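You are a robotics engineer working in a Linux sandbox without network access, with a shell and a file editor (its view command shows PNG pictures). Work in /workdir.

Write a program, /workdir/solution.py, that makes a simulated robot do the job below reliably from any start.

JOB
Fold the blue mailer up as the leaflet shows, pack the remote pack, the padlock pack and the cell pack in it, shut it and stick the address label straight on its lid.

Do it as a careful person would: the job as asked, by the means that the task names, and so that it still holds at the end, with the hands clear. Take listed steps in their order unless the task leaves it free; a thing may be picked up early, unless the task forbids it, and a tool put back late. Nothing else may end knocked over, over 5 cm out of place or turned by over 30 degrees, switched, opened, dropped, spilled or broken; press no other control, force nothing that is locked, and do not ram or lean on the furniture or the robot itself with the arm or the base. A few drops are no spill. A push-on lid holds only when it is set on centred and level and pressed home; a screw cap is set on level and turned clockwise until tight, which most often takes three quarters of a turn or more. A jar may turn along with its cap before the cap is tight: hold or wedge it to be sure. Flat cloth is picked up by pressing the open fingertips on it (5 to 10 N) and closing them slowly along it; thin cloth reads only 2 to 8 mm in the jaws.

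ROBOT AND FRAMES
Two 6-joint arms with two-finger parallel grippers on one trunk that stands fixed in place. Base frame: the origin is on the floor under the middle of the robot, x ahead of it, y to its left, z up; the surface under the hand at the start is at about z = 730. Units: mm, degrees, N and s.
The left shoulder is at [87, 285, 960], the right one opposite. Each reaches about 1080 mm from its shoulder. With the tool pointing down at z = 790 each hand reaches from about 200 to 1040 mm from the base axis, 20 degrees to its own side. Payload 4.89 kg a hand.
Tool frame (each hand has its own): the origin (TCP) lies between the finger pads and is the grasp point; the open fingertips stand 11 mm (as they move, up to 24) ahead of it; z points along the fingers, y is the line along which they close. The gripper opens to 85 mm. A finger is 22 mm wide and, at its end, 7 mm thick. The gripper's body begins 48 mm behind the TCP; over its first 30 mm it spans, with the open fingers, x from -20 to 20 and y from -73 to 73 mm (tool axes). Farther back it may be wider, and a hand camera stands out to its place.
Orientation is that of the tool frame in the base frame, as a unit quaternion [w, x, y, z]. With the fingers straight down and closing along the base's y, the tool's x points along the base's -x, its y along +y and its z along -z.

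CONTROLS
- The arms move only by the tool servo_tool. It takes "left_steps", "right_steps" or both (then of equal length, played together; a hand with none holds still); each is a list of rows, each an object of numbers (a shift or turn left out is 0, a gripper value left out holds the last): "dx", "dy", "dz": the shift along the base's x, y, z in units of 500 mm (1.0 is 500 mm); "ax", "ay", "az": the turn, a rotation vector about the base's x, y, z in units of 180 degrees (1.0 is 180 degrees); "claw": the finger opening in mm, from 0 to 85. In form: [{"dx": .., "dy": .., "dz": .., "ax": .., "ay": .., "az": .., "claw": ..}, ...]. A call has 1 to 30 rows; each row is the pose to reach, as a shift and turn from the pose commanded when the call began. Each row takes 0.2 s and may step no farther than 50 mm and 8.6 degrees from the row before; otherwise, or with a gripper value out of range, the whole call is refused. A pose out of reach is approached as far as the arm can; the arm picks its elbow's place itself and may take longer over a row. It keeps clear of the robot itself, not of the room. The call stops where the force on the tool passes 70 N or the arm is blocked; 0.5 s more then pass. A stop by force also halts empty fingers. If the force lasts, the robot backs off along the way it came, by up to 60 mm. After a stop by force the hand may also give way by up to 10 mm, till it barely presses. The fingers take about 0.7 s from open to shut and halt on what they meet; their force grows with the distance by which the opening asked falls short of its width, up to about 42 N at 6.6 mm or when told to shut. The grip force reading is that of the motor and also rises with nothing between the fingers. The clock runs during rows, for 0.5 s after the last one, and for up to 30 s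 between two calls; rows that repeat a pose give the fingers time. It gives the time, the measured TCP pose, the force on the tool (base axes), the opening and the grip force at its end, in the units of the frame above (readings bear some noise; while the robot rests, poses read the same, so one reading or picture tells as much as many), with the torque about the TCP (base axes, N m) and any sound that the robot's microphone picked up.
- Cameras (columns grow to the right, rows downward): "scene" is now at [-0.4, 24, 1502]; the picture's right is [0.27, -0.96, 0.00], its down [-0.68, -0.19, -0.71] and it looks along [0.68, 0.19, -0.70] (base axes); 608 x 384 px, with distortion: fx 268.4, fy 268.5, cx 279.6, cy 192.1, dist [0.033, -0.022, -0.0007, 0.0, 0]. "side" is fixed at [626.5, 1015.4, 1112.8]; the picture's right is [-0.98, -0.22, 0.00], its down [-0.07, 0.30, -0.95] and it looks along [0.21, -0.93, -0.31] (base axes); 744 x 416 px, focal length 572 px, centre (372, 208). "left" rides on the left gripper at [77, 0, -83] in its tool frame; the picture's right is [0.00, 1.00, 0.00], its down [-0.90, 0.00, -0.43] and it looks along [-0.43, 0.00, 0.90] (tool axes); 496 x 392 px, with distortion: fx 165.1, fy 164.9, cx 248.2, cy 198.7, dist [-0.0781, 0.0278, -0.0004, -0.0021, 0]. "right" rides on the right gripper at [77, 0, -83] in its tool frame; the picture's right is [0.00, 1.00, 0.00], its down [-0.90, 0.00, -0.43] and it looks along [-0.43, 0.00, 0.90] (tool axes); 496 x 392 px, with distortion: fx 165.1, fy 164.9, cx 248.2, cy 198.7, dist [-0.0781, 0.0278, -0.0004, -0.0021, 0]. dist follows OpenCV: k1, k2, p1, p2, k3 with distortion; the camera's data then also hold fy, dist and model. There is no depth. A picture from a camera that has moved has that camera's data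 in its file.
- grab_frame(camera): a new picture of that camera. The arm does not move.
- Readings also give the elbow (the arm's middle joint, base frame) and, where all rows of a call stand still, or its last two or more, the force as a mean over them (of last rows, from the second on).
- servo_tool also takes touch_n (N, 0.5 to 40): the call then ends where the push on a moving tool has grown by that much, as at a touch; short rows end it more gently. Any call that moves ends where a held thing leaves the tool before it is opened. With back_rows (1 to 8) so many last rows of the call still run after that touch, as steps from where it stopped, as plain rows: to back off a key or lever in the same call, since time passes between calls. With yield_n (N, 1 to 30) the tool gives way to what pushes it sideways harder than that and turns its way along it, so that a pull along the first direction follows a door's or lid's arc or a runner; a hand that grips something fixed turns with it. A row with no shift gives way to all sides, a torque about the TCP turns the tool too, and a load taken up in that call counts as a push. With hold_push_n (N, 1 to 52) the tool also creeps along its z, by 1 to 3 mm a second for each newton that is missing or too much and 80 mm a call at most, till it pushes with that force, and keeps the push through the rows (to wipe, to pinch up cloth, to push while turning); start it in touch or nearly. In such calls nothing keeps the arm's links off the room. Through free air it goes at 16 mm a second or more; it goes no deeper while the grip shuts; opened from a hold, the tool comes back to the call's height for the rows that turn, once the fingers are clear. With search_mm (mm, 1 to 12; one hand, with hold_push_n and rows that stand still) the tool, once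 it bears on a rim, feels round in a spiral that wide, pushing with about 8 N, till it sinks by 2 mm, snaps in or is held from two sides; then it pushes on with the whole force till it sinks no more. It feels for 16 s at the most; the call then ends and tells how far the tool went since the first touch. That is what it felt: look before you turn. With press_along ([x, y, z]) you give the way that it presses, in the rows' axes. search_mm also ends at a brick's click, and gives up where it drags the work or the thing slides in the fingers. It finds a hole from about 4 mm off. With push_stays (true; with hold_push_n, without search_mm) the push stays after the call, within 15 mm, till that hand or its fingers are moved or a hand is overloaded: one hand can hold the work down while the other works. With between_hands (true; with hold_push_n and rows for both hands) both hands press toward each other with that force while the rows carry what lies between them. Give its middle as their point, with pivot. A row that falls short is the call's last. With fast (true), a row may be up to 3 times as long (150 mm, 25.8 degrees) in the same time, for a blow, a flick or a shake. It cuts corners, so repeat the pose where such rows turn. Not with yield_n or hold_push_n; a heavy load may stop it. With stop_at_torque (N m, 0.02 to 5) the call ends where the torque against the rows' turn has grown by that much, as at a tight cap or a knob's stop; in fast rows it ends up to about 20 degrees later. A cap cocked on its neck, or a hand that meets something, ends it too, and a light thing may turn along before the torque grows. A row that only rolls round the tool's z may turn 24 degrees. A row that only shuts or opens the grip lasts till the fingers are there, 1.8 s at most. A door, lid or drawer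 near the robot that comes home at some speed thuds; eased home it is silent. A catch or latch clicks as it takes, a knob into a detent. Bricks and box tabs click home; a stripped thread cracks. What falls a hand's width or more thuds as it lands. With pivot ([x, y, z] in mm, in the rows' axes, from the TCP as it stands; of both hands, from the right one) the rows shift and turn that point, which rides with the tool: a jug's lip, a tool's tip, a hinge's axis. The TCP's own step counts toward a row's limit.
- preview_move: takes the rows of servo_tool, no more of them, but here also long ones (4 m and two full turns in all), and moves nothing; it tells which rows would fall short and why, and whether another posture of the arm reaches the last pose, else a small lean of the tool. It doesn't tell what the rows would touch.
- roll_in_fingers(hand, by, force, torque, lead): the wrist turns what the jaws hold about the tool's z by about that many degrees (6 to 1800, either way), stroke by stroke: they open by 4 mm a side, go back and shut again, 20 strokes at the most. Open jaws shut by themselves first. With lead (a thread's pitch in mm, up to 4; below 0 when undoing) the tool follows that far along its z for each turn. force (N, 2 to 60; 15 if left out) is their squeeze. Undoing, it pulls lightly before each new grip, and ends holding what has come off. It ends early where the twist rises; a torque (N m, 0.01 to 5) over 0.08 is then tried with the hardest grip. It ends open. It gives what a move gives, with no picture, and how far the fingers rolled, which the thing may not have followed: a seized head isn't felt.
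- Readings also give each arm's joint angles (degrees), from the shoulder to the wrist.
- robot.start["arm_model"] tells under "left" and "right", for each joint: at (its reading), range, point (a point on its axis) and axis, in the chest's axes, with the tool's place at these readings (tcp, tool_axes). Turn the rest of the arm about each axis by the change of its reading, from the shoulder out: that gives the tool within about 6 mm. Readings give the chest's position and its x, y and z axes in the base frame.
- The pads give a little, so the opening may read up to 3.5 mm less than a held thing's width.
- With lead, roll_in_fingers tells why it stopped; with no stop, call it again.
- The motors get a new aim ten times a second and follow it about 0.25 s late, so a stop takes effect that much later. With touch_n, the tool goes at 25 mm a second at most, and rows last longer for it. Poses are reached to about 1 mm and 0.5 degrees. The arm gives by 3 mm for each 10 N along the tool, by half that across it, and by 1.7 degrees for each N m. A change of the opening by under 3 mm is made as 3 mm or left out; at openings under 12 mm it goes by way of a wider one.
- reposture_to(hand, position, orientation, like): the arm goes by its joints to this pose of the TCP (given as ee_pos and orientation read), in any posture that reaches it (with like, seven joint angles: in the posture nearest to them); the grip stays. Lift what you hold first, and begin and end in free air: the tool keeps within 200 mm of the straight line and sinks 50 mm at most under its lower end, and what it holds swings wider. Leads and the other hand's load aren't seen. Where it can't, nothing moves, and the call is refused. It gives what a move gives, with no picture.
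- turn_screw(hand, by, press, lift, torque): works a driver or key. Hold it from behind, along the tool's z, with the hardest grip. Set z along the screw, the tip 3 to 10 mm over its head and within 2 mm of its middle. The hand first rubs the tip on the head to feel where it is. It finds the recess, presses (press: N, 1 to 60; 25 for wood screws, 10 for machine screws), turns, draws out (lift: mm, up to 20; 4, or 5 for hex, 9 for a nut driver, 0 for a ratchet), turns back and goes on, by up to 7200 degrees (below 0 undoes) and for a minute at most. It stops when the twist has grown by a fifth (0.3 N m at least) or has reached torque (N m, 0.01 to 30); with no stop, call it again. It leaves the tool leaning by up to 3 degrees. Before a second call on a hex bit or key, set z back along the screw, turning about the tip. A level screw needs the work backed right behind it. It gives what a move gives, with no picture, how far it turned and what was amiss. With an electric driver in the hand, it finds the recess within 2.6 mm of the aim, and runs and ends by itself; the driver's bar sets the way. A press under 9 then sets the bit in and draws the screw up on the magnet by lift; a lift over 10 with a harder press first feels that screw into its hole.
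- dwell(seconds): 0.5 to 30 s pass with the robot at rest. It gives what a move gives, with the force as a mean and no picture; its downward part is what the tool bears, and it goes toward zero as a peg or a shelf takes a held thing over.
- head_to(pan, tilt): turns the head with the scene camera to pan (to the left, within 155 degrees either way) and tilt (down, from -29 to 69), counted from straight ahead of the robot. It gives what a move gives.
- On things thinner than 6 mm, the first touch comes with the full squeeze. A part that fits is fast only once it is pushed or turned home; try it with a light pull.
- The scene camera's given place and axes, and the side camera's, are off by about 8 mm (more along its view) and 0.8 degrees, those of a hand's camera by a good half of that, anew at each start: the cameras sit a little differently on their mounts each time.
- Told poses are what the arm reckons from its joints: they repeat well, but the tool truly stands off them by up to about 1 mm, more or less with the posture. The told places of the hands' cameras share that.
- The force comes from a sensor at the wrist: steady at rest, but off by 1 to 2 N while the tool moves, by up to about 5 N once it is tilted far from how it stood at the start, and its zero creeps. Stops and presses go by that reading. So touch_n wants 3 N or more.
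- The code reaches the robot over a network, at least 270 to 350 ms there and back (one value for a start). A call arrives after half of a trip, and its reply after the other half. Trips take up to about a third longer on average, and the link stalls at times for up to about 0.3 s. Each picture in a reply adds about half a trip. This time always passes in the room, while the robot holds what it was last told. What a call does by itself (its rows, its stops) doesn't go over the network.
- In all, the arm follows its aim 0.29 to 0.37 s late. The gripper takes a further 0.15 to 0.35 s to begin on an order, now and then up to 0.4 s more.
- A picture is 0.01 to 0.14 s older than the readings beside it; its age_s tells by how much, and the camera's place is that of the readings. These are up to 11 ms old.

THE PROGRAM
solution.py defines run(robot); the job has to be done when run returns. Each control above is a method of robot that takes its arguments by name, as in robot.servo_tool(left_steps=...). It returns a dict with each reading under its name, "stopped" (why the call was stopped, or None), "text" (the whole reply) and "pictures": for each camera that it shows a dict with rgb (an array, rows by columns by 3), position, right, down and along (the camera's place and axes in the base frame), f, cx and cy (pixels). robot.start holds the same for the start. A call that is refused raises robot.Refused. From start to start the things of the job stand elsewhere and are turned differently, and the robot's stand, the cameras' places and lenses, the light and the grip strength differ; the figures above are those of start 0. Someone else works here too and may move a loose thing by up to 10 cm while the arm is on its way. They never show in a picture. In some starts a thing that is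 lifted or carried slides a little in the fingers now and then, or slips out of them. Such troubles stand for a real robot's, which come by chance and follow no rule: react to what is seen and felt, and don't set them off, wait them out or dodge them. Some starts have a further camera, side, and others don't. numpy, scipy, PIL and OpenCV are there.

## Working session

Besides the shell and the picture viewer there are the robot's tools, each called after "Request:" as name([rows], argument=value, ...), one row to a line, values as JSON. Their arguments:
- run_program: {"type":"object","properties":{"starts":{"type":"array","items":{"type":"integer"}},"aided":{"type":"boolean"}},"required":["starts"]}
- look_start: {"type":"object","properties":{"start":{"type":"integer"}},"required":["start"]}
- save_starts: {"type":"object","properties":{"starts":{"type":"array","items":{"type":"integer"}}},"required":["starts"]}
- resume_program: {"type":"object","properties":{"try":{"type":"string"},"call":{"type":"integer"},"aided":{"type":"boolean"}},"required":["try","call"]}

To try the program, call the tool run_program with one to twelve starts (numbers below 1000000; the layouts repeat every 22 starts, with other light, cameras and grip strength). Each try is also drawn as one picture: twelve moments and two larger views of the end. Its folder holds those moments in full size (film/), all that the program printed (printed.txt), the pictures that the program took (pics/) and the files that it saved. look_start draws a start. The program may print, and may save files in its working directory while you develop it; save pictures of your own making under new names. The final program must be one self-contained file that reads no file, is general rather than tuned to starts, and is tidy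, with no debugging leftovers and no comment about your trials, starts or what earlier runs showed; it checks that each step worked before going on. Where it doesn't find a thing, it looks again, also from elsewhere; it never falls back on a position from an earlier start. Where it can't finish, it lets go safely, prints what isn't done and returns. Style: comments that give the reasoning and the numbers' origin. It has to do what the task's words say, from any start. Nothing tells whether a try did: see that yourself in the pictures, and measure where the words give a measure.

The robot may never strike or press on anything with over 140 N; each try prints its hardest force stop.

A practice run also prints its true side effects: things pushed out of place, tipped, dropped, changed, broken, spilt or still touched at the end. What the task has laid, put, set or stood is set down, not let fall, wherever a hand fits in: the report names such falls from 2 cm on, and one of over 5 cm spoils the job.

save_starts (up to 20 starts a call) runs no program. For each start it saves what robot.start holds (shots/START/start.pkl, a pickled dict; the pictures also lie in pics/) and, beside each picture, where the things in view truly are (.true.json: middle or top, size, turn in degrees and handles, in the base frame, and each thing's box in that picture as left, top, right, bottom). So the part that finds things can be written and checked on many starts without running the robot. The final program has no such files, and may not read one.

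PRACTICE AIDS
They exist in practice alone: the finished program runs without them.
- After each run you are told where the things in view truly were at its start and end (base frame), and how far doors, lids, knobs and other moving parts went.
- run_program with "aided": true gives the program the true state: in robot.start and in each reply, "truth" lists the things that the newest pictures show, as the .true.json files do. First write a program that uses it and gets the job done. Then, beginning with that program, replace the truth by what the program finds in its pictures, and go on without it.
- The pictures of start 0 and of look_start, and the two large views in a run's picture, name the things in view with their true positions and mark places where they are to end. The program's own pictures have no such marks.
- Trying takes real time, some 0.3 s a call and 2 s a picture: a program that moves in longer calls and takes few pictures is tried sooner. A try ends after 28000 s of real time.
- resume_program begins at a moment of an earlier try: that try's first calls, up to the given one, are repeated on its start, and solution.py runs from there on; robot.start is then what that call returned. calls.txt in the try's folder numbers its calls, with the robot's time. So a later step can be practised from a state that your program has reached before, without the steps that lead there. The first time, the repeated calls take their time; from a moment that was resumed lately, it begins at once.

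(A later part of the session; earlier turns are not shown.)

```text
truly, parts that move: blue mailer left front ear turns from 90 (shut) to 0 (open) degrees: -0 at the start, -0 to 172 on the way, 89.5 at the end; blue mailer left inner wall turns from 90 (shut) to 0 (open) degrees: -0 at the start, -0 to 104.3 on the way, 84.6 at the end; blue mailer left wall top turns from 90 (shut) to 0 (open) degrees: -0 at the start, -0 to 99.1 on the way, 94.8 at the end; blue mailer left outer wall turns from 90 (shut) to 0 (open) degrees: -0 at the start, -0 to 90.4 on the way, 89.6 at the end; blue mailer front wall turns from 90 (shut) to 0 (open) degrees: 0 at the start, 0 to 95.5 on the way, 90.6 at the end; blue mailer right front ear turns from 90 (shut) to 0 (open) degrees: -0 at the start, -0 to 172 on the way, 89.5 at the end; blue mailer left back ear turns from 90 (shut) to 0 (open) degrees: 0 at the start, -13.2 to 172 on the way, 89.5 at the end; blue mailer right inner wall turns from 90 (shut) to 0 (open) degrees: -0 at the start, -0 to 104.7 on the way, 84.6 at the end
solution.py:444: RuntimeWarning: overflow encountered in multiply
  field = cv2.distanceTransform(np.uint8(~mask), cv2.DIST_L2, 3) * self.CELL
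Could not shut the lid: the lid panel stands at 32 degrees.
Could not shut the lid: the lid panel stands at 45 degrees.
Could not shut the lid: the lid panel stands at 46 degrees.
Not done: shut the lid; lay the label on the lid; press the label down

start 8: the program ran to its end; ended at 850 s after 404 calls; force stops 0; side effects: none; picture: runs/036_start8/film.png
truly, at the start (base frame, mm): blue mailer middle [745.0, 193.0, 731.0], turned -78.0 degrees; remote pack middle [668.0, -13.0, 739.0], turned -169.0 degrees; blue mailer inside top [749.0, 193.0, 733.0], turned -78.0 degrees; padlock pack middle [923.0, -51.0, 738.0], turned -127.0 degrees; cell pack middle [787.0, -80.0, 738.0], turned 26.0 degrees; address label middle [851.0, 433.0, 806.0], turned -94.0 degrees; blue mailer left front ear middle [643.0, 286.0, 731.0], turned to -0.0 degrees (shut 90.0, open 0.0); blue mailer left wall top middle [713.0, 349.0, 731.0], turned to -0.0 degrees (shut 90.0, open 0.0); blue mailer left outer wall middle [720.0, 315.0, 731.0], turned to -0.0 degrees (shut 90.0, open 0.0); blue mailer left inner wall middle [706.0, 382.0, 731.0], turned to -0.0 degrees (shut 90.0, open 0.0); blue mailer front wall middle [664.0, 176.0, 731.0], turned to 0.0 degrees (shut 90.0, open 0.0); blue mailer left back ear middle [802.0, 319.0, 731.0], turned to 0.0 degrees (shut 90.0, open 0.0); green lead middle [727.0, -170.0, 734.0]; black lead middle [726.0, -275.0, 734.0]; blue mailer back wall middle [827.0, 209.0, 731.0], turned to -0.0 degrees (shut 90.0, open 0.0); blue mailer right front ear middle [688.0, 66.0, 731.0], turned to -0.0 degrees (shut 90.0, open 0.0)
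truly, at the end (base frame, mm): blue mailer middle [616.0, 228.0, 731.0], turned -90.0 degrees; remote pack middle [625.0, 283.0, 742.0], turned -91.0 degrees; blue mailer inside top [620.0, 228.0, 733.0], turned -90.0 degrees; padlock pack middle [626.0, 168.0, 741.0], turned -87.0 degrees; cell pack middle [625.0, 223.0, 741.0], turned 92.0 degrees; address label middle [620.0, 228.0, 794.0], turned -90.0 degrees; blue mailer left wall top middle [617.0, 318.0, 794.0], turned to 91.5 degrees (shut 90.0, open 0.0); blue mailer left outer wall middle [617.0, 321.0, 763.0], turned to 89.6 degrees (shut 90.0, open 0.0); blue mailer left lid wing middle [618.0, 310.0, 769.0], turned to 89.0 degrees (shut 90.0, open 0.0); blue mailer left inner wall middle [617.0, 314.0, 764.0], turned to 87.9 degrees (shut 90.0, open 0.0); blue mailer left back ear middle [645.0, 318.0, 761.0], turned to 89.5 degrees (shut 90.0, open 0.0); blue mailer left front ear middle [587.0, 318.0, 762.0], turned to 89.4 degrees (shut 90.0, open 0.0); white lead middle [726.0, -380.0, 734.0]; blue mailer lid middle [617.0, 228.0, 792.0], turned to 91.5 degrees (shut 90.0, open 0.0); blue mailer back wall middle [667.0, 228.0, 763.0], turned to 91.2 degrees (shut 90.0, open 0.0); black lead middle [726.0, -275.0, 734.0]
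truly, parts that move: blue mailer left front ear turns from 90 (shut) to 0 (open) degrees: -0 at the start, -0 to 171.5 on the way, 89.4 at the end; blue mailer left wall top turns from 90 (shut) to 0 (open) degrees: -0 at the start, -0 to 99.5 on the way, 91.5 at the end; blue mailer left outer wall turns from 90 (shut) to 0 (open) degrees: -0 at the start, -0 to 90.4 on the way, 89.6 at the end; blue mailer left inner wall turns from 90 (shut) to 0 (open) degrees: -0 at the start, -0 to 109.3 on the way, 87.9 at the end; blue mailer front wall turns from 90 (shut) to 0 (open) degrees: 0 at the start, 0 to 96.1 on the way, 89.3 at the end; blue mailer left back ear turns from 90 (shut) to 0 (open) degrees: 0 at the start, -12.6 to 172 on the way, 89.5 at the end; blue mailer back wall turns from 90 (shut) to 0 (open) degrees: -0 at the start, -0 to 148.7 on the way, 91.2 at the end; blue mailer right front ear turns from 90 (shut) to 0 (open) degrees: -0 at the start, -0 to 172 on the way, 89.4 at the end
solution.py:444: RuntimeWarning: overflow encountered in multiply
  field = cv2.distanceTransform(np.uint8(~mask), cv2.DIST_L2, 3) * self.CELL
Could not shut the lid: the lid panel stands at 1 degrees.
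The label lies 0 mm from the middle of the lid, turned by 0 degrees.
The mailer is folded, packed, shut and labelled.

start 10: the program ran to its end; ended at 829 s after 431 calls; force stops 0; side effects: order remote on the floor; order padlock on the floor; order cells on the floor; picture: runs/036_start10/film.png
truly, at the start (base frame, mm): blue mailer middle [697.0, 234.0, 731.0], turned -107.0 degrees; remote pack middle [682.0, -34.0, 739.0], turned 48.0 degrees; blue mailer inside top [701.0, 233.0, 733.0], turned -107.0 degrees; padlock pack middle [900.0, 20.0, 738.0], turned 167.0 degrees; cell pack middle [1001.0, -31.0, 738.0], turned 122.0 degrees; address label middle [835.0, 485.0, 806.0], turned -87.0 degrees; blue mailer right inner wall middle [642.0, 49.0, 731.0], turned to -0.0 degrees (shut 90.0, open 0.0); green lead middle [727.0, -120.0, 734.0]; blue mailer right wall top middle [651.0, 81.0, 731.0], turned to -0.0 degrees (shut 90.0, open 0.0); blue mailer left front ear middle [651.0, 365.0, 731.0], turned to -0.0 degrees (shut 90.0, open 0.0); blue mailer left inner wall middle [752.0, 420.0, 731.0], turned to -0.0 degrees (shut 90.0, open 0.0); blue mailer left wall top middle [742.0, 388.0, 731.0], turned to -0.0 degrees (shut 90.0, open 0.0); blue mailer right outer wall middle [661.0, 114.0, 731.0], turned to -0.0 degrees (shut 90.0, open 0.0); blue mailer left outer wall middle [733.0, 354.0, 731.0], turned to -0.0 degrees (shut 90.0, open 0.0); black lead middle [727.0, -225.0, 734.0]; blue mailer right front ear middle [587.0, 150.0, 731.0], turned to -0.0 degrees (shut 90.0, open 0.0)
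truly, at the end (base frame, mm): blue mailer middle [525.0, 204.0, 153.0], turned -77.0 degrees; remote pack middle [492.0, 259.0, 12.0], turned 112.0 degrees; blue mailer inside top [521.0, 203.0, 152.0], turned -77.0 degrees; padlock pack middle [514.0, 158.0, 11.0], turned 99.0 degrees; cell pack middle [539.0, 213.0, 10.0], turned 124.0 degrees; address label middle [835.0, 485.0, 806.0], turned -87.0 degrees; white lead middle [726.0, -330.0, 734.0]; label feeder middle [896.0, 488.0, 767.0], turned -87.0 degrees; white plug middle [817.0, -356.0, 737.0], turned -90.0 degrees; black lead middle [727.0, -225.0, 734.0]; white plug middle [817.0, -304.0, 737.0], turned -90.0 degrees; black plug middle [818.0, -251.0, 737.0], turned -90.0 degrees; black plug middle [818.0, -199.0, 737.0], turned -90.0 degrees; green lead middle [727.0, -120.0, 734.0]
truly, parts that move: blue mailer right inner wall turns from 90 (shut) to 0 (open) degrees: -0 at the start, -0 to 99.1 on the way, 84.4 at the end; blue mailer right wall top turns from 90 (shut) to 0 (open) degrees: -0 at the start, -0 to 99.1 on the way, 94.9 at the end; blue mailer left front ear turns from 90 (shut) to 0 (open) degrees: -0 at the start, -0 to 172 on the way, 89.5 at the end; blue mailer left inner wall turns from 90 (shut) to 0 (open) degrees: -0 at the start, -0 to 100.2 on the way, 85.7 at the end; blue mailer left wall top turns from 90 (shut) to 0 (open) degrees: -0 at the start, -0 to 99.3 on the way, 93.6 at the end; blue mailer right outer wall turns from 90 (shut) to 0 (open) degrees: -0 at the start, -1 to 90.4 on the way, 89.6 at the end; blue mailer left outer wall turns from 90 (shut) to 0 (open) degrees: -0 at the start, -0 to 90.4 on the way, 89.6 at the end; blue mailer right front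 ear turns from 90 (shut) to 0 (open) degrees: -0 at the start, -0 to 172 on the way, 89.5 at the end
solution.py:444: RuntimeWarning: overflow encountered in multiply
  field = cv2.distanceTransform(np.uint8(~mask), cv2.DIST_L2, 3) * self.CELL
Could not shut the lid: the lid panel stands at -1 degrees.
Could not shut the lid: the mailer does not look as it should.
Could not shut the lid: the mailer does not look as it should.
Not done: shut the lid; lay the label on the lid; press the label down

start 13: the program ran to its end; ended at 925 s after 519 calls; force stops 0; side effects: none; picture: runs/036_start13/film.png
truly, at the start (base frame, mm): blue mailer middle [765.0, 232.0, 731.0], turned -81.0 degrees; remote pack middle [977.0, -37.0, 739.0], turned 136.0 degrees; blue mailer inside top [769.0, 232.0, 733.0], turned -81.0 degrees; padlock pack middle [867.0, -7.0, 738.0], turned -96.0 degrees; cell pack middle [695.0, -70.0, 738.0], turned 22.0 degrees; address label middle [854.0, 461.0, 806.0], turned -84.0 degrees; blue mailer left front ear middle [666.0, 329.0, 731.0], turned to -0.0 degrees (shut 90.0, open 0.0); blue mailer front wall middle [684.0, 218.0, 731.0], turned to 0.0 degrees (shut 90.0, open 0.0); blue mailer left outer wall middle [745.0, 355.0, 731.0], turned to -0.0 degrees (shut 90.0, open 0.0); blue mailer left wall top middle [739.0, 389.0, 731.0], turned to -0.0 degrees (shut 90.0, open 0.0); blue mailer left inner wall middle [734.0, 423.0, 731.0], turned to -0.0 degrees (shut 90.0, open 0.0); green lead middle [727.0, -170.0, 734.0]; blue mailer right front ear middle [704.0, 107.0, 731.0], turned to -0.0 degrees (shut 90.0, open 0.0); blue mailer left back ear middle [827.0, 356.0, 731.0], turned to 0.0 degrees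 (shut 90.0, open 0.0); black lead middle [726.0, -275.0, 734.0]; green plug middle [828.0, -144.0, 737.0], turned -90.0 degrees
truly, at the end (base frame, mm): blue mailer middle [681.0, 229.0, 731.0], turned -90.0 degrees; remote pack middle [686.0, 283.0, 742.0], turned 90.0 degrees; blue mailer inside top [685.0, 229.0, 733.0], turned -90.0 degrees; padlock pack middle [687.0, 169.0, 741.0], turned -87.0 degrees; cell pack middle [687.0, 224.0, 741.0], turned 90.0 degrees; address label middle [683.0, 229.0, 794.0], turned -91.0 degrees; blue mailer left wall top middle [682.0, 319.0, 794.0], turned to 92.5 degrees (shut 90.0, open 0.0); blue mailer left front ear middle [652.0, 319.0, 762.0], turned to 89.4 degrees (shut 90.0, open 0.0); blue mailer left outer wall middle [682.0, 322.0, 763.0], turned to 89.6 degrees (shut 90.0, open 0.0); blue mailer left lid wing middle [683.0, 311.0, 769.0], turned to 89.0 degrees (shut 90.0, open 0.0); blue mailer left inner wall middle [682.0, 315.0, 764.0], turned to 86.9 degrees (shut 90.0, open 0.0); blue mailer left back ear middle [710.0, 319.0, 761.0], turned to 89.5 degrees (shut 90.0, open 0.0); white lead middle [726.0, -380.0, 734.0]; blue mailer lid middle [682.0, 229.0, 792.0], turned to 91.5 degrees (shut 90.0, open 0.0); blue mailer front wall middle [629.0, 229.0, 763.0], turned to 89.3 degrees (shut 90.0, open 0.0); blue mailer tuck flap middle [632.0, 229.0, 762.0], turned to 88.1 degrees (shut 90.0, open 0.0)
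truly, parts that move: blue mailer left front ear turns from 90 (shut) to 0 (open) degrees: -0 at the start, -0 to 172 on the way, 89.4 at the end; blue mailer front wall turns from 90 (shut) to 0 (open) degrees: 0 at the start, 0 to 95.6 on the way, 89.3 at the end; blue mailer left outer wall turns from 90 (shut) to 0 (open) degrees: -0 at the start, -0 to 90.4 on the way, 89.6 at the end; blue mailer left wall top turns from 90 (shut) to 0 (open) degrees: -0 at the start, -0 to 99.1 on the way, 92.5 at the end; blue mailer left inner wall turns from 90 (shut) to 0 (open) degrees: -0 at the start, -0 to 107.5 on the way, 86.9 at the end; blue mailer right front ear turns from 90 (shut) to 0 (open) degrees: -0 at the start, -0 to 172 on the way, 89.4 at the end; blue mailer left back ear turns from 90 (shut) to 0 (open) degrees: 0 at the start, -12 to 172 on the way, 89.5 at the end; blue mailer back wall turns from 90 (shut) to 0 (open) degrees: -0 at the start, -0 to 148.5 on the way, 91.1 at the end
Could not clear the work place: something slipped out of the right hand.
Could not clear the work place: something slipped out of the right hand.
solution.py:444: RuntimeWarning: overflow encountered in multiply
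  field = cv2.distanceTransform(np.uint8(~mask), cv2.DIST_L2, 3) * self.CELL
The label lies 3 mm from the middle of the lid, turned by -1 degrees.
The mailer is folded, packed, shut and labelled.

start 14: the program ran to its end; ended at 869 s after 446 calls; force stops 0; side effects: none; picture: runs/036_start14/film.png
truly, at the start (base frame, mm): blue mailer middle [731.0, 232.0, 731.0], turned -80.0 degrees; remote pack middle [713.0, -38.0, 739.0], turned -44.0 degrees; blue mailer inside top [735.0, 233.0, 733.0], turned -80.0 degrees; padlock pack middle [932.0, -4.0, 738.0], turned 21.0 degrees; cell pack middle [912.0, 75.0, 738.0], turned -178.0 degrees; address label middle [846.0, 529.0, 806.0], turned -96.0 degrees; blue mailer left inner wall middle [697.0, 423.0, 732.0], turned to -0.0 degrees (shut 90.0, open 0.0); blue mailer left wall top middle [703.0, 390.0, 732.0], turned to -0.0 degrees (shut 90.0, open 0.0); blue mailer left outer wall middle [709.0, 355.0, 731.0], turned to -0.0 degrees (shut 90.0, open 0.0); blue mailer left front ear middle [631.0, 329.0, 732.0], turned to -0.0 degrees (shut 90.0, open 0.0); blue mailer left back ear middle [791.0, 358.0, 731.0], turned to 0.0 degrees (shut 90.0, open 0.0); blue mailer front wall middle [649.0, 218.0, 732.0], turned to -0.0 degrees (shut 90.0, open 0.0); blue mailer left lid wing middle [874.0, 365.0, 731.0], turned to 0.0 degrees (shut 90.0, open 0.0); blue mailer back wall middle [813.0, 247.0, 731.0], turned to -0.0 degrees (shut 90.0, open 0.0); label feeder middle [907.0, 523.0, 767.0], turned -96.0 degrees; blue mailer lid middle [893.0, 261.0, 731.0], turned to -0.0 degrees (shut 90.0, open 0.0)
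truly, at the end (base frame, mm): blue mailer middle [687.0, 220.0, 731.0], turned -88.0 degrees; remote pack middle [692.0, 274.0, 742.0], turned -91.0 degrees; blue mailer inside top [691.0, 220.0, 733.0], turned -88.0 degrees; padlock pack middle [695.0, 161.0, 741.0], turned 95.0 degrees; cell pack middle [692.0, 216.0, 741.0], turned 92.0 degrees; address label middle [688.0, 222.0, 794.0], turned -88.0 degrees; blue mailer left wall top middle [684.0, 310.0, 794.0], turned to 94.1 degrees (shut 90.0, open 0.0); blue mailer left front ear middle [655.0, 309.0, 762.0], turned to 89.4 degrees (shut 90.0, open 0.0); blue mailer left outer wall middle [684.0, 313.0, 763.0], turned to 89.6 degrees (shut 90.0, open 0.0); blue mailer left lid wing middle [686.0, 302.0, 769.0], turned to 89.0 degrees (shut 90.0, open 0.0); blue mailer left inner wall middle [684.0, 306.0, 763.0], turned to 85.3 degrees (shut 90.0, open 0.0); blue mailer left back ear middle [712.0, 311.0, 761.0], turned to 89.5 degrees (shut 90.0, open 0.0); white lead middle [726.0, -330.0, 734.0]; blue mailer lid middle [687.0, 220.0, 792.0], turned to 91.5 degrees (shut 90.0, open 0.0); blue mailer front wall middle [635.0, 218.0, 763.0], turned to 89.2 degrees (shut 90.0, open 0.0); blue mailer tuck flap middle [638.0, 218.0, 762.0], turned to 88.1 degrees (shut 90.0, open 0.0)
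truly, parts that move: blue mailer left inner wall turns from 90 (shut) to 0 (open) degrees: -0 at the start, -0 to 107.6 on the way, 85.3 at the end; blue mailer left wall top turns from 90 (shut) to 0 (open) degrees: -0 at the start, -0 to 98.8 on the way, 94.1 at the end; blue mailer left outer wall turns from 90 (shut) to 0 (open) degrees: -0 at the start, -0 to 90.4 on the way, 89.6 at the end; blue mailer left front ear turns from 90 (shut) to 0 (open) degrees: -0 at the start, -0 to 172 on the way, 89.4 at the end; blue mailer left back ear turns from 90 (shut) to 0 (open) degrees: 0 at the start, -13.4 to 172 on the way, 89.5 at the end; blue mailer front wall turns from 90 (shut) to 0 (open) degrees: -0 at the start, -0 to 94.9 on the way, 89.2 at the end; blue mailer left lid wing turns from 90 (shut) to 0 (open) degrees: 0 at the start, -1.3 to 149.5 on the way, 89 at the end; blue mailer back wall turns from 90 (shut) to 0 (open) degrees: -0 at the start, -0 to 149.1 on the way, 91.2 at the end
solution.py:444: RuntimeWarning: overflow encountered in multiply
  field = cv2.distanceTransform(np.uint8(~mask), cv2.DIST_L2, 3) * self.CELL
The label lies 3 mm from the middle of the lid, turned by -0 degrees.
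The mailer is folded, packed, shut and labelled.

start 15: the program ran to its end; ended at 832 s after 443 calls; force stops 0; side effects: order box on the floor; order remote on the floor; order padlock on the floor; order cells on the floor; picture: runs/036_start15/film.png
truly, at the start (base frame, mm): blue mailer middle [774.0, 244.0, 731.0], turned -84.0 degrees; remote pack middle [752.0, -38.0, 739.0], turned -81.0 degrees; blue mailer inside top [778.0, 245.0, 733.0], turned -84.0 degrees; padlock pack middle [1009.0, 105.0, 738.0], turned -144.0 degrees; cell pack middle [924.0, 28.0, 738.0], turned -158.0 degrees; address label middle [871.0, 520.0, 806.0], turned -85.0 degrees; blue mailer left front ear middle [681.0, 347.0, 731.0], turned to -0.0 degrees (shut 90.0, open 0.0); blue mailer front wall middle [692.0, 235.0, 731.0], turned to 0.0 degrees (shut 90.0, open 0.0); blue mailer left wall top middle [757.0, 403.0, 731.0], turned to -0.0 degrees (shut 90.0, open 0.0); blue mailer left inner wall middle [753.0, 437.0, 731.0], turned to -0.0 degrees (shut 90.0, open 0.0); blue mailer left outer wall middle [761.0, 369.0, 731.0], turned to -0.0 degrees (shut 90.0, open 0.0); green lead middle [777.0, -120.0, 734.0]; blue mailer left back ear middle [843.0, 365.0, 731.0], turned to 0.0 degrees (shut 90.0, open 0.0); blue mailer right front ear middle [705.0, 124.0, 731.0], turned to -0.0 degrees (shut 90.0, open 0.0); black lead middle [777.0, -225.0, 734.0]; blue mailer back wall middle [857.0, 253.0, 731.0], turned to -0.0 degrees (shut 90.0, open 0.0)
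truly, at the end (base frame, mm): blue mailer middle [624.0, 253.0, 73.0], turned -115.0 degrees; remote pack middle [579.0, 338.0, 9.0], turned -113.0 degrees; blue mailer inside top [622.0, 254.0, 76.0], turned -115.0 degrees; padlock pack middle [534.0, 352.0, 23.0], turned -115.0 degrees; cell pack middle [561.0, 290.0, 8.0], turned 71.0 degrees; address label middle [871.0, 520.0, 806.0], turned -85.0 degrees; white lead middle [776.0, -330.0, 734.0]; label feeder middle [931.0, 526.0, 767.0], turned -85.0 degrees; black lead middle [777.0, -225.0, 734.0]; white plug middle [867.0, -356.0, 737.0], turned -90.0 degrees; white plug middle [867.0, -304.0, 737.0], turned -90.0 degrees; black plug middle [868.0, -251.0, 737.0], turned -90.0 degrees
truly, parts that move: blue mailer left front ear turns from 90 (shut) to 0 (open) degrees: -0 at the start, -0 to 172 on the way, 89.5 at the end; blue mailer front wall turns from 90 (shut) to 0 (open) degrees: 0 at the start, 0 to 96.6 on the way, 90 at the end; blue mailer left wall top turns from 90 (shut) to 0 (open) degrees: -0 at the start, -0 to 99 on the way, 94.3 at the end; blue mailer left inner wall turns from 90 (shut) to 0 (open) degrees: -0 at the start, -0 to 109.8 on the way, 85 at the end; blue mailer left outer wall turns from 90 (shut) to 0 (open) degrees: -0 at the start, -0 to 90.4 on the way, 89.6 at the end; blue mailer left back ear turns from 90 (shut) to 0 (open) degrees: 0 at the start, -14.2 to 172 on the way, 89.5 at the end; blue mailer right front ear turns from 90 (shut) to 0 (open) degrees: -0 at the start, -0 to 172 on the way, 89.5 at the end; blue mailer back wall turns from 90 (shut) to 0 (open) degrees: -0 at the start, -0 to 149.4 on the way, 89.4 at the end
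solution.py:444: RuntimeWarning: overflow encountered in multiply
  field = cv2.distanceTransform(np.uint8(~mask), cv2.DIST_L2, 3) * self.CELL
Could not shut the lid: the lid panel stands at 3 degrees.
Could not shut the lid: the mailer does not look as it should.
Could not shut the lid: the mailer does not look as it should.
Not done: shut the lid; lay the label on the lid; press the label down

start 16: the program ran to its end; ended at 276 s after 171 calls; force stops 0; side effects: none; picture: runs/036_start16/film.png
truly, at the start (base frame, mm): blue mailer middle [787.0, 301.0, 731.0], turned -68.0 degrees; remote pack middle [729.0, 35.0, 739.0], turned -31.0 degrees; blue mailer inside top [790.0, 303.0, 733.0], turned -68.0 degrees; padlock pack middle [820.0, 8.0, 738.0], turned -107.0 degrees; cell pack middle [986.0, 87.0, 738.0], turned 153.0 degrees; address label middle [938.0, 551.0, 806.0], turned -79.0 degrees; blue mailer left front ear middle [669.0, 375.0, 731.0], turned to -0.0 degrees (shut 90.0, open 0.0); green lead middle [777.0, -70.0, 734.0]; blue mailer left inner wall middle [714.0, 481.0, 731.0], turned to -0.0 degrees (shut 90.0, open 0.0); blue mailer left wall top middle [727.0, 450.0, 731.0], turned to -0.0 degrees (shut 90.0, open 0.0); blue mailer left outer wall middle [740.0, 417.0, 731.0], turned to -0.0 degrees (shut 90.0, open 0.0); black lead middle [777.0, -175.0, 734.0]; blue mailer front wall middle [710.0, 270.0, 731.0], turned to 0.0 degrees (shut 90.0, open 0.0); blue mailer right front ear middle [753.0, 166.0, 731.0], turned to -0.0 degrees (shut 90.0, open 0.0); green plug middle [878.0, -44.0, 737.0], turned -90.0 degrees; green plug middle [878.0, -96.0, 737.0], turned -90.0 degrees
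truly, at the end (base frame, mm): blue mailer middle [787.0, 301.0, 731.0], turned -68.0 degrees; remote pack middle [676.0, -142.0, 739.0], turned -90.0 degrees; blue mailer inside top [790.0, 303.0, 733.0], turned -68.0 degrees; padlock pack middle [668.0, -210.0, 738.0], turned -90.0 degrees; cell pack middle [667.0, -273.0, 738.0], turned 90.0 degrees; address label middle [938.0, 551.0, 806.0], turned -79.0 degrees; blue mailer left inner wall middle [714.0, 481.0, 731.0], turned to -0.0 degrees (shut 90.0, open 0.0); blue mailer left wall top middle [727.0, 450.0, 731.0], turned to -0.0 degrees (shut 90.0, open 0.0); blue mailer left front ear middle [669.0, 375.0, 731.0], turned to -0.0 degrees (shut 90.0, open 0.0); blue mailer left outer wall middle [740.0, 417.0, 731.0], turned to -0.0 degrees (shut 90.0, open 0.0); blue mailer left back ear middle [820.0, 436.0, 731.0], turned to 0.0 degrees (shut 90.0, open 0.0); blue mailer front wall middle [710.0, 270.0, 731.0], turned to 0.0 degrees (shut 90.0, open 0.0); white lead middle [777.0, -280.0, 734.0]; blue mailer left lid wing middle [900.0, 460.0, 731.0], turned to 0.0 degrees (shut 90.0, open 0.0); blue mailer back wall middle [864.0, 332.0, 731.0], turned to -0.0 degrees (shut 90.0, open 0.0); white plug middle [867.0, -306.0, 737.0], turned -90.0 degrees
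truly, parts that move: blue mailer left front ear turns from 90 (shut) to 0 (open) degrees: -0 at the start, -0 to -0 on the way, -0 at the end; blue mailer left inner wall turns from 90 (shut) to 0 (open) degrees: -0 at the start, -0 to -0 on the way, -0 at the end; blue mailer left wall top turns from 90 (shut) to 0 (open) degrees: -0 at the start, -0 to -0 on the way, -0 at the end; blue mailer left outer wall turns from 90 (shut) to 0 (open) degrees: -0 at the start, -0 to -0 on the way, -0 at the end; blue mailer front wall turns from 90 (shut) to 0 (open) degrees: 0 at the start, 0 to 0 on the way, 0 at the end; blue mailer right front ear turns from 90 (shut) to 0 (open) degrees: -0 at the start, -0 to -0 on the way, -0 at the end; blue mailer left back ear turns from 90 (shut) to 0 (open) degrees: 0 at the start, 0 to 0 on the way, 0 at the end; blue mailer right outer wall turns from 90 (shut) to 0 (open) degrees: -0 at the start, -0 to -0 on the way, -0 at the end
Could not raise the back and front walls: the left hand could not reach a pose.
Could not raise the back and front walls: the left hand could not reach a pose.
Could not raise the back and front walls: the left hand could not reach a pose.
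Not done: raise the back and front walls; fold the right side; fold the left side; pack the remote pack; pack the padlock pack; pack the cell pack; fold the tuck and the wings; shut the lid; lay the label on the lid; press the label down
```

```bash
cd /workdir; for s in 2 8 10 15; do echo "--- $s"; sed -n '/^== 9/,/^EXC/p' runs/036_start$s/log.txt | w/fl | head -16; done
```

```text
--- 2
== 9 shut the lid after call 342 t=682
#343 view_from1 L(-55,185,205)w85
  look#344 0.91 err(1.9,-1.3,0.8)
#345 shut_lid22 L(102,0,179)w55
#346 shut_lid23 L(75,0,165)w55 lid=-13 tuck=98
#347 shut_lid25 L(17,0,145)w50 lid=17 tuck=101
#348 shut_lid26 L(-13,0,102)w46 FL(2,0,10) Ri=85 Rs=94 lid=27 tuck=132 M(-19,2,1,0,0) rem(-13,57,12,-1,0) pad(-11,-58,11,5,0) cell(-12,-3,11,1,0)
#349 shut_lid28 L(-31,0,85)w38 FL(-4,0,20) lid=23 tuck=144 M(-54,1,2,0,0) rem(-48,57,12,-1,0) pad(-45,-59,11,5,0) cell(-46,-3,11,0,0)
#350 shut_lid30 L(-43,0,84)w60 FL(-6,2,23) lid=29 tuck=121
#351 shut_lid31 L(-40,0,89)w64 FL(-1,1,50) tuck=115 M(-54,1,5,0,4) rem(-47,57,15,-1,4) pad(-44,-59,15,5,4) cell(-45,-3,14,0,4)
#352 shut_lid33 L(-49,0,124)w59 STOP:in row 2 : the held thing left the tool lid=-0 tuck=103 M(-64,1,3,0,3) rem(-59,57,14,-1,3) pad(-56,-59,14,5,3) cell(-57,-3,13,0,3)
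#353 shut_lid33 L(-48,0,125)w59 tuck=100 M(-66,0,2,0,2) rem(-61,56,13,-1,2) pad(-58,-60,12,5,2) cell(-59,-4,12,0,2)
#354 view_from1 L(-55,185,205)w85 tuck=82 M(-67,4,1,2,0) rem(-64,61,12,1,0) pad(-55,-55,11,7,0) cell(-59,1,11,3,0)
  look#355 0.17 err(69.6,3.6,1.5) lid=32/0?
  look#355b 0.74 err(2.1,-1.5,0.8) lid=1/0?
#356 view_from1 L(-55,185,205)w85 M(-2,2,1,-1,0)
--- 8
== 9 shut the lid after call 321 t=667
#322 view_from1 L(-55,185,205)w85
  look#323 0.91 err(1.4,-1.0,-0.4)
#324 shut_lid22 L(102,0,178)w55
#325 shut_lid23 L(76,0,165)w55 lid=-13 tuck=99
#326 shut_lid25 L(18,0,145)w50 back=91 lid=18 tuck=101
#327 shut_lid26 L(-13,-1,101)w48 FL(1,0,8) Rs=94 Ri=85 tuck=128 M(-27,1,1,0,0) rem(-21,54,12,-2,0) pad(-20,-58,11,4,0) cell(-20,-3,11,1,0)
#328 shut_lid28 L(-29,0,84)w39 FL(3,0,16) lid=23 tuck=143 M(-49,1,1,-1,0) rem(-42,55,12,-3,0) pad(-42,-58,11,4,0) cell(-42,-3,11,0,0)
#329 shut_lid30 L(-40,0,83)w60 FL(3,1,22) lid=28 tuck=121
#330 shut_lid31 L(-40,-1,89)w64 FL(-4,3,53) lid=22 tuck=116
#331 shut_lid33 L(-47,0,128)w70 STOP:in row 2 : the held thing left the tool lid=3 tuck=85 M(-63,2,1,-1,0) rem(-56,56,12,-3,0) pad(-55,-58,11,4,0) cell(-56,-3,11,1,0)
#332 shut_lid33 L(-47,0,126)w60 tuck=82
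#333 view_from1 L(-55,185,205)w85 tuck=78 M(-64,5,1,0,0) rem(-58,59,12,-2,0) pad(-55,-54,11,5,0) cell(-57,1,11,2,0)
  look#334 0.10 err(64.6,-1.1,0.1) lid=33/5?
  look#334b 0.70 err(2.1,-1.2,0.4) lid=-0/5?
#335 view_from1 L(-55,185,205)w85 M(-2,1,1,0,0)
--- 10
== 9 shut the lid after call 377 t=723
#378 view_from1 L(-55,185,205)w85
  look#379 0.88 err(1.8,-2.4,0.5)
#380 shut_lid22 L(102,-1,179)w55
#381 shut_lid23 L(76,0,165)w55 lid=-12 tuck=98
#382 shut_lid25 L(18,0,145)w50 lid=17 tuck=101
#383 shut_lid26 L(-15,1,99)w46 FL(3,0,4) Ri=85 Rs=94 lid=26 tuck=133 M(-23,2,1,-1,0) rem(-15,57,12,-5,0) pad(-11,-57,11,5,0) cell(-18,-2,11,0,0)
#384 shut_lid28 L(-28,0,84)w40 FL(7,-2,15) lid=23 tuck=142 M(-49,1,1,-2,0) rem(-41,56,12,-5,0) pad(-37,-58,11,4,0) cell(-44,-3,11,-1,0)
#385 shut_lid30 L(-42,-1,83)w61 FL(1,-1,22) lid=28 tuck=120 rem(-43,56,12,-5,0) cell(-46,-3,11,-1,0)
#386 shut_lid31 L(-40,-1,89)w65 FL(-2,0,52) lid=24 tuck=114 M(-50,1,3,-1,2) rem(-43,56,13,-5,2) pad(-38,-58,13,5,2) cell(-45,-3,13,-1,2)
#387 shut_lid33 L(-48,0,125)w60 STOP:in row 2 : the held thing left the tool lid=2 tuck=97 M(-65,2,2,-1,1) rem(-59,57,12,-5,1) pad(-53,-57,12,5,1) cell(-61,-3,11,-1,1)
#388 shut_lid33 L(-48,0,125)w60
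#389 view_from1 L(-55,185,205)w85 tuck=81 M(-67,4,1,1,0) rem(-62,59,12,-3,0) pad(-53,-54,11,7,0) cell(-62,0,11,1,0)
  look#390 0.18 err(70.5,0.4,-0.5) lid=31/2?
  look#390b 0.70 err(2.0,-2.8,-0.5) lid=-0/2?
#391 view_from1 L(-55,185,205)w85 M(-2,3,1,0,0)
--- 15
== 9 shut the lid after call 389 t=728
#390 view_from1 L(-55,185,205)w85
  look#391 0.88 err(1.6,-1.3,0.2)
  look#391b 0.88 err(1.7,-1.3,0.2)
#392 shut_lid22 L(102,0,178)w55 M(-2,1,1,0,0)
#393 shut_lid23 L(76,0,165)w55 lid=-13 tuck=99
#394 shut_lid25 L(17,0,145)w50 lid=20
#395 shut_lid26 L(-11,0,110)w52 FL(6,2,20) Ls=94 Li=85 Rs=94 lid=23 Ri=85 tuck=121 M(-14,2,1,0,0) rem(-7,55,12,1,0) pad(-7,-59,11,4,0) cell(-6,-3,11,0,0)
#396 shut_lid28 L(-28,0,84)w39 FL(4,2,17) tuck=143 M(-49,1,1,0,0) rem(-42,57,12,0,0) pad(-34,-59,11,5,0) cell(-35,-3,11,1,0)
#397 shut_lid30 L(-40,0,84)w60 FL(4,0,23) lid=28 tuck=122
#398 shut_lid31 L(-40,0,89)w63 FL(-2,1,52) lid=21 tuck=117
#399 shut_lid33 L(-48,0,128)w70 STOP:in row 2 : the held thing left the tool lid=3 tuck=88 M(-60,2,2,0,1) rem(-54,57,12,0,1) pad(-45,-59,12,5,1) cell(-47,-3,11,1,1)
#400 shut_lid33 L(-47,0,127)w61 lid=5 tuck=84 pad(-47,-59,11,5,0)
#401 view_from1 L(-55,185,205)w85 tuck=82 M(-64,4,1,1,0) rem(-58,60,12,1,0) pad(-48,-57,11,6,0) cell(-50,-1,11,2,0)
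  look#402 0.15 err(58.0,-1.9,-3.0) lid=35/5?
  look#402b 0.64 err(2.0,-3.3,-0.1) lid=3/5?
```

```bash
cd /workdir; for s in 3 4 6 14; do echo "--- $s"; sed -n '/^== 9/,/^== 10/p' runs/036_start$s/log.txt | w/fl | head -14; done
```

```text
--- 3
== 9 shut the lid after call 374 t=712
#375 view_from1 L(-55,185,206)w85
  look#376 0.84 err(2.7,-2.3,0.4)
#377 shut_lid22 L(102,0,179)w55
#378 shut_lid23 L(75,0,165)w55 lid=-13 tuck=98
#379 shut_lid25 L(17,0,145)w50 lid=17 tuck=101
#380 shut_lid26 L(-15,0,100)w46 lid=44 Rw=88 Lw=88 tuck=116
#381 shut_lid28 L(-31,0,77)w36 lid=72 tuck=110
#382 shut_lid30 L(-43,0,73)w60 tuck=103 rem(4,55,12,-1,0) cell(2,-3,11,1,0)
#383 shut_lid31 L(-48,0,63)w61 lid=91 tuck=89 M(-5,1,1,0,0) pad(4,-58,11,4,0)
#384 shut_lid33 L(-48,0,126)w60
#385 view_from1 L(-55,185,206)w85
  look#386 0.93 err(1.5,-1.0,0.4) lid=92/91?
== 10 lay the label on the lid after call 386 t=738
--- 4
== 9 shut the lid after call 420 t=775
#421 view_from1 L(-55,185,205)w85
  look#422 0.87 err(1.0,-1.7,0.4)
  look#422b 0.87 err(1.0,-1.7,0.4)
#423 shut_lid22 L(102,-1,179)w55 M(-1,2,1,0,0)
#424 shut_lid23 L(76,0,164)w55 lid=-12 tuck=98
#425 shut_lid25 L(18,0,146)w50 lid=18
#426 shut_lid26 L(-15,0,99)w45 Ri=86 Rs=94 lid=45 Rw=88 Lw=88 tuck=115
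#427 shut_lid28 L(-32,0,77)w38 lid=73 tuck=103
#428 shut_lid30 L(-43,0,74)w61 M(-4,2,1,0,0) rem(0,56,12,0,0) pad(4,-58,11,6,0) cell(1,-2,11,1,0)
#429 shut_lid31 L(-43,0,73)w64 FL(7,-2,19) lid=78 tuck=100
#430 shut_lid33 L(-48,0,126)w61 M(-9,3,1,0,0) rem(-4,56,12,-1,0) pad(-1,-58,11,5,0) cell(-4,-2,11,1,0)
#431 view_from1 L(-55,184,206)w85
  look#432 0.93 err(-0.4,-2.0,0.5) lid=78/78?
--- 6
== 9 shut the lid after call 352 t=702
#353 view_from1 L(-55,185,205)w85
  look#354 0.94 err(-0.1,-0.5,-0.3)
#355 shut_lid22 L(102,0,179)w55
#356 shut_lid23 L(75,0,165)w55 lid=-12 tuck=98
#357 shut_lid25 L(17,0,145)w50 lid=16 tuck=101
#358 shut_lid26 L(-12,1,105)w45 FL(7,1,16) Li=85 Ls=95 Ri=85 Rs=95 lid=28 tuck=130 M(-15,0,1,0,0) rem(-8,55,12,-1,0) pad(-5,-60,11,5,0) cell(-9,-5,11,0,0)
#359 shut_lid28 L(-31,0,81)w38 FL(1,0,6) STOP:in row 9 : the held thing left the tool Rw=88 lid=50 Lw=88 tuck=146 M(-36,0,1,0,0) rem(-27,55,12,-1,0) pad(-24,-60,11,5,0) cell(-29,-5,11,0,0)
#360 shut_lid28 L(-31,0,81)w38 FL(-1,1,15)
#361 shut_lid30 L(-41,0,76)w62 FL(5,1,9) lid=48 tuck=123 rem(-29,55,12,-1,0) pad(-26,-60,11,5,0) cell(-31,-5,11,0,0)
#362 shut_lid31 L(-44,0,76)w65 FL(-3,0,30) lid=63
#363 shut_lid33 L(-48,0,124)w58 STOP:in row 2 : the held thing left the tool lid=32 tuck=93 M(-40,1,1,0,0) rem(-31,56,12,-1,0) pad(-28,-60,11,5,0) cell(-33,-4,11,0,0)
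#364 shut_lid33 L(-48,0,125)w61 tuck=91
#365 view_from1 L(-55,186,205)w85 tuck=83
--- 14
== 9 shut the lid after call 381 t=732
#382 view_from1 L(-55,185,205)w85
  look#383 0.79 err(0.8,-1.1,0.6)
#384 shut_lid22 L(102,0,179)w55
#385 shut_lid23 L(75,0,165)w55 lid=-13 tuck=99
#386 shut_lid25 L(18,0,145)w50 lid=20
#387 shut_lid26 L(-15,1,100)w44 FL(-1,1,6) Lw=88 lid=46 Rw=88 tuck=116
#388 shut_lid28 L(-31,0,77)w38 STOP:in row 8 : the held thing left the tool lid=73 tuck=103 cell(4,-3,11,0,0)
#389 shut_lid28 L(-31,0,77)w38
#390 shut_lid30 L(-42,0,74)w60 M(-4,1,1,1,0) rem(2,56,12,-2,0) pad(4,-58,11,5,0) cell(1,-3,11,1,0)
#391 shut_lid31 L(-47,0,63)w60 lid=91 tuck=88
#392 shut_lid33 L(-47,0,126)w60
#393 view_from1 L(-54,185,205)w85
  look#394 0.93 err(-0.6,-1.4,0.0) lid=92/91?
```

```bash
cd /workdir; for s in 2 6 8 10 15 3 4 5 13 14; do echo "--- $s: $(sed -n '/^== 8/,/^== 9/p' runs/036_start$s/log.txt | grep -oE ' (Lw|Rw)=[-0-9]+' | tr -d '\n')"; done; sed -n '/^== 8/,/^== 9/p' runs/036_start8/log.txt | w/fl; grep -h "wing" runs/036_start8/*.txt | head -5 | cut -c1-300; ls runs/036_start8
```

```text
--- 2:  Lw=135 Lw=149 Lw=130 Lw=84 Lw=60 Rw=132 Rw=148 Rw=127 Rw=84 Rw=59
--- 6:  Lw=134 Lw=148 Lw=129 Lw=83 Lw=61 Rw=134 Rw=149 Rw=129 Rw=84 Rw=59
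--- 8:  Lw=136 Lw=155 Lw=132 Lw=88 Lw=61 Rw=132 Rw=146 Rw=126 Rw=83 Rw=60
--- 10:  Lw=136 Lw=150 Lw=129 Lw=86 Lw=61 Rw=131 Rw=146 Rw=126 Rw=83 Rw=60
--- 15:  Lw=138 Lw=150 Lw=130 Lw=83 Lw=60 Rw=133 Rw=145 Rw=126 Rw=83 Rw=58 Rw=86
--- 3:  Lw=136 Lw=151 Lw=132 Lw=85 Lw=62 Rw=130 Rw=151 Rw=126 Rw=86 Rw=59 Rw=82
--- 4:  Lw=136 Lw=150 Lw=129 Lw=86 Lw=62 Rw=132 Rw=146 Rw=126 Rw=83 Rw=59 Rw=86
--- 5:  Lw=138 Lw=151 Lw=132 Lw=84 Lw=61 Rw=132 Rw=148 Rw=125 Rw=84 Rw=58
--- 13:  Lw=137 Lw=150 Lw=130 Lw=85 Lw=60 Rw=132 Rw=146 Rw=126 Rw=82 Rw=59
--- 14:  Lw=137 Lw=150 Lw=131 Lw=84 Lw=61 Rw=132 Rw=147 Rw=126 Rw=84 Rw=58
== 8 fold the tuck and the wings after call 284 t=561
#285 view_from1 R(-55,-185,206)w85
  look#286 0.84 err(1.5,0.4,0.1)
  look#286b 0.84 err(1.5,0.4,0.1)
#287 take_wall2 R(-6,-90,32)w36
#288 take_wall3 R(-5,-90,32)w10 Ri=89
#289 taken5 R(-12,-96,32)w10 M(-7,-5,2,-1,0) rem(-1,48,12,-3,0) pad(-2,-64,12,3,0) cell(-1,-10,11,0,0)
#290 fold_tuck9 L(52,24,191)w50 M(-1,0,2,0,0)
#291 fold_tuck10 L(52,25,191)w3
#292 fold_tuck12 L(102,24,133)w3 FL(0,-4,9) lid=-48 tuck=131
#293 fold_tuck13 FL(0,-3,8)
#294 fold_tuck14 L(56,25,171)w3 lid=-18 tuck=82
#295 fold_tuck15 L(55,25,171)w40 tuck=76
#296 fold_tuck16 L(-4,25,201)w40
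#297 view_from1 L(-55,185,205)w85
  look#298 0.80 err(1.5,-1.4,0.1) tuck=77/76
  look#298b 0.80 err(1.5,-1.4,0.1) tuck=77/76
#299 fold_wing10 L(125,124,93)w60
#300 fold_wing11 L(71,59,112)w60 lid=-22 Lw=136
#301 fold_wing13 L(62,57,116)w17 Lw=155
#302 fold_wing14 L(65,59,115)w56 Lw=132
#303 fold_wing15 L(86,176,171)w60 Lw=88
#304 view_from1 L(-55,185,205)w85
  look#305 0.82 err(1.7,-1.0,0.0) Lw=61/88?
#306 leave_wall1 R(-6,-89,32)w36 Rs=90
#307 leave_wall2 R(-56,-185,205)w85
#308 view_from1 L(-55,185,205)w85
  look#309 0.81 err(2.0,-1.5,-0.3)
#310 take_front3 L(-52,34,44)w30
#311 take_front4 L(-52,34,43)w3 rem(6,54,12,-2,0) pad(6,-58,12,4,0) cell(6,-4,11,0,0)
#312 turn_front1 L(-52,34,43)w3
#313 fold_wing10 R(125,-123,92)w60
#314 fold_wing11 R(72,-60,112)w60 Rw=132 M(0,2,2,0,0) rem(6,56,12,-2,0) cell(6,-2,11,1,0)
#315 fold_wing13 R(63,-57,115)w20 Rw=146
#316 fold_wing14 R(65,-60,115)w56 Rw=126
#317 fold_wing15 R(88,-178,171)w60 Rw=83
#318 view_from1 R(-55,-186,205)w85
  look#319 0.77 err(1.3,-0.0,-0.5) Rw=60/83?
#320 leave_front2 L(-53,33,44)w30 M(-1,0,1,0,0)
#321 leave_front3 L(-57,183,205)w85
== 9 shut the lid after call 321 t=667
#91 swing_bottom13 R(141,-61,17)w0 M(0,0,2,0,1)
#92 swing_bottom14 R(141,-61,11)w0 FR(-3,0,5)
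#93 swing_bottom15 L(92,34,144)w3 FL(-2,-2,4) FR(-2,0,5) front=8 back=99 M(70,0,53,-1,100)
#94 swing_bottom16 L(-47,34,109)w3 FR(-6,1,7) front=13 back=35 lid=5 M(18,0,41,0,41)
#95 swing_bottom17 R(121,-194,99)w0 front=10 M(16,1,39,0,44)
calls.txt
film
film.png
log.txt
look076.pk
look086.pk
look098.pk
look109.pk
look115.pk
look117.pk
look122.pk
look130.pk
look137.pk
look171.pk
look173.pk
look177.pk
look185.pk
look212.pk
look214.pk
look224.pk
look240.pk
look250.pk
look266.pk
look276.pk
look286.pk
look298.pk
look305.pk
look309.pk
look319.pk
look323.pk
look334.pk
look336.pk
look342.pk
look352.pk
look363.pk
look379.pk
look381.pk
look398.pk
pics
printed.txt
see036.pk
see060.pk
see217.pk
see231.pk
see237.pk
see243.pk
see257.pk
see263.pk
see269.pk
see283.pk
see357.pk
see379.pk
see381.pk
see398.pk
solution.py
state0.pk
state1.pk
state10.pk
state11.pk
state2.pk
state3.pk
state4.pk
state5.pk
state6.pk
state7.pk
state8.pk
state9.pk
```

```bash
cd /workdir; for s in 2 6 8 10 15 3 4 5 13 14; do echo "$s: $(grep -h fold_wing13 runs/036_start$s/log.txt | cut -d' ' -f3- | tr '\n' '|' | cut -c1-150) $(sed -n '/^== 8/,/^== 9/p' runs/036_start$s/log.txt | grep look | grep -v 'b ' | grep -oE 'err\([^)]*\)' | tr '\n' ' ')"; done; grep -n "wing" runs/032_start0/log.txt | w/fl | cut -c1-120; grep -n "shut_lid" runs/032_start0/log.txt | w/fl | cut -c1-120
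```

```text
2: L(62,57,116)w21 Lw=149|R(62,-56,115)w20 Rw=148| err(-0.6,-1.1,-0.1) err(1.8,-0.9,0.7) err(2.2,-0.7,0.6) err(1.9,-0.8,0.4) err(1.2,-0.8,0.6) 
6: L(61,57,116)w21 Lw=148|R(62,-57,116)w20 Rw=149| err(-0.2,0.0,-0.6) err(0.7,-1.1,-0.2) err(0.9,-0.8,-0.3) err(0.7,-0.8,-0.3) err(-0.0,0.4,-0.5) 
8: L(62,57,116)w17 Lw=155|R(63,-57,115)w20 Rw=146| err(1.5,0.4,0.1) err(1.5,-1.4,0.1) err(1.7,-1.0,0.0) err(2.0,-1.5,-0.3) err(1.3,-0.0,-0.5) 
10: L(62,57,116)w21 Lw=150|R(62,-57,116)w21 Rw=146| err(-0.2,-0.9,0.7) err(2.0,-1.9,0.3) err(2.0,-1.2,0.3) err(1.8,-1.4,0.2) err(0.9,-0.2,0.6) 
15: L(61,58,116)w21 Lw=150|R(62,-57,116)w20 Rw=145| err(1.9,2.6,0.4) err(1.4,-1.8,-0.1) err(1.4,-1.6,-0.1) err(1.2,-1.7,-0.2) err(1.5,2.2,-0.1) 
3: L(62,57,117)w20 Lw=151|R(63,-57,115)w17 lid=-21 Rw=151| err(0.9,-0.5,-0.5) err(1.8,-2.8,0.2) err(1.9,-1.7,0.2) err(2.0,-2.4,0.2) err(2.0,-0.6,0.1) 
4: L(61,57,116)w20 Lw=150|R(62,-57,115)w20 FR(4,5,-1) Rw=146| err(0.1,0.1,-0.3) err(0.6,-2.1,0.4) err(0.8,-1.6,0.2) err(0.9,-2.1,0.2) err(0.6,1.2,0.3) 
5: L(62,57,116)w21 Lw=151|R(62,-57,115)w19 Rw=148| err(0.6,-0.8,-0.2) err(2.7,-2.6,0.2) err(2.6,-2.7,0.1) err(2.4,-2.6,-0.0) err(1.2,0.6,-0.4) 
13: L(62,57,116)w20 FL(-1,-4,-3) Lw=150|R(63,-58,116)w21 Rw=146| err(2.0,-1.4,-0.1) err(1.9,-1.2,0.5) err(1.5,-0.9,0.4) err(1.5,-1.1,0.3) err(1.8,-0.1,0.3) 
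14: L(62,57,116)w21 Lw=150|R(63,-57,116)w20 Rw=147| err(0.1,-0.4,-0.1) err(0.8,-1.7,-0.1) err(0.3,-1.6,0.3) err(0.1,-1.6,0.3) err(0.5,0.1,0.1) 
93:#125 swing_bottom13 FL(3,-3,4) R(141,-61,17)w0 M(0,0,2,1,1)
94:#126 swing_bottom14 FL(3,-2,4) R(141,-61,11)w0 FR(-3,0,5)
95:#127 swing_bottom15 L(93,35,144)w3 front=9 back=99 M(71,-1,52,-1,99)
96:#128 swing_bottom16 L(-47,35,108)w3 FL(5,-3,0) FR(-5,2,5) front=14 back=35 lid=5 M(19,0,41,0,40)
97:#129 swing_bottom17 R(121,-193,99)w0 front=11 M(16,0,38,0,43)
98:#130 swing_bottom18 L(-89,35,21)w3 FL(4,-3,5) front=23 M(2,0,2,0,1)
284:== 9 fold the tuck and the wings after call 312 t=620
298:#326 fold_wing10 L(124,123,94)w60
299:#327 fold_wing11 L(70,59,113)w60 lid=-22 Lw=135 M(-1,0,2,-1,0)
300:#328 fold_wing13 L(61,57,116)w16 Lw=155
301:#329 fold_wing14 L(63,59,116)w56 Lw=129
302:#330 fold_wing15 L(83,177,172)w60 Lw=88
309:#337 fold_wing10 R(125,-123,90)w60
310:#338 fold_wing11 R(72,-59,112)w60 Rw=136
311:#339 fold_wing13 R(62,-57,115)w20 Rw=149
312:#340 fold_wing14 R(65,-59,115)w56 Rw=130
313:#341 fold_wing15 R(88,-177,170)w60 Rw=84
321:#348 shut_lid22 L(103,0,179)w55
322:#349 shut_lid23 L(76,0,165)w55 lid=-13 tuck=99
323:#350 shut_lid25 L(18,0,146)w50 lid=18
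324:#351 shut_lid26 L(-15,0,99)w45 FL(0,-1,6) Rw=88 lid=47 tuck=112
325:#352 shut_lid28 L(-31,0,76)w38 lid=75 tuck=102 rem(5,55,12,-2,0) cell(6,-4,11,-1,0)
326:#353 shut_lid30 L(-42,0,74)w60 M(-5,0,1,0,0) rem(1,56,12,-2,0) pad(0,-60,11,3,0) cell(1,-4,11,-1,0)
327:#354 shut_lid31 L(-48,0,63)w60 lid=91 tuck=88 M(-7,0,1,0,0) rem(-1,56,12,-2,0)
328:#355 shut_lid33 L(-48,0,125)w60
```

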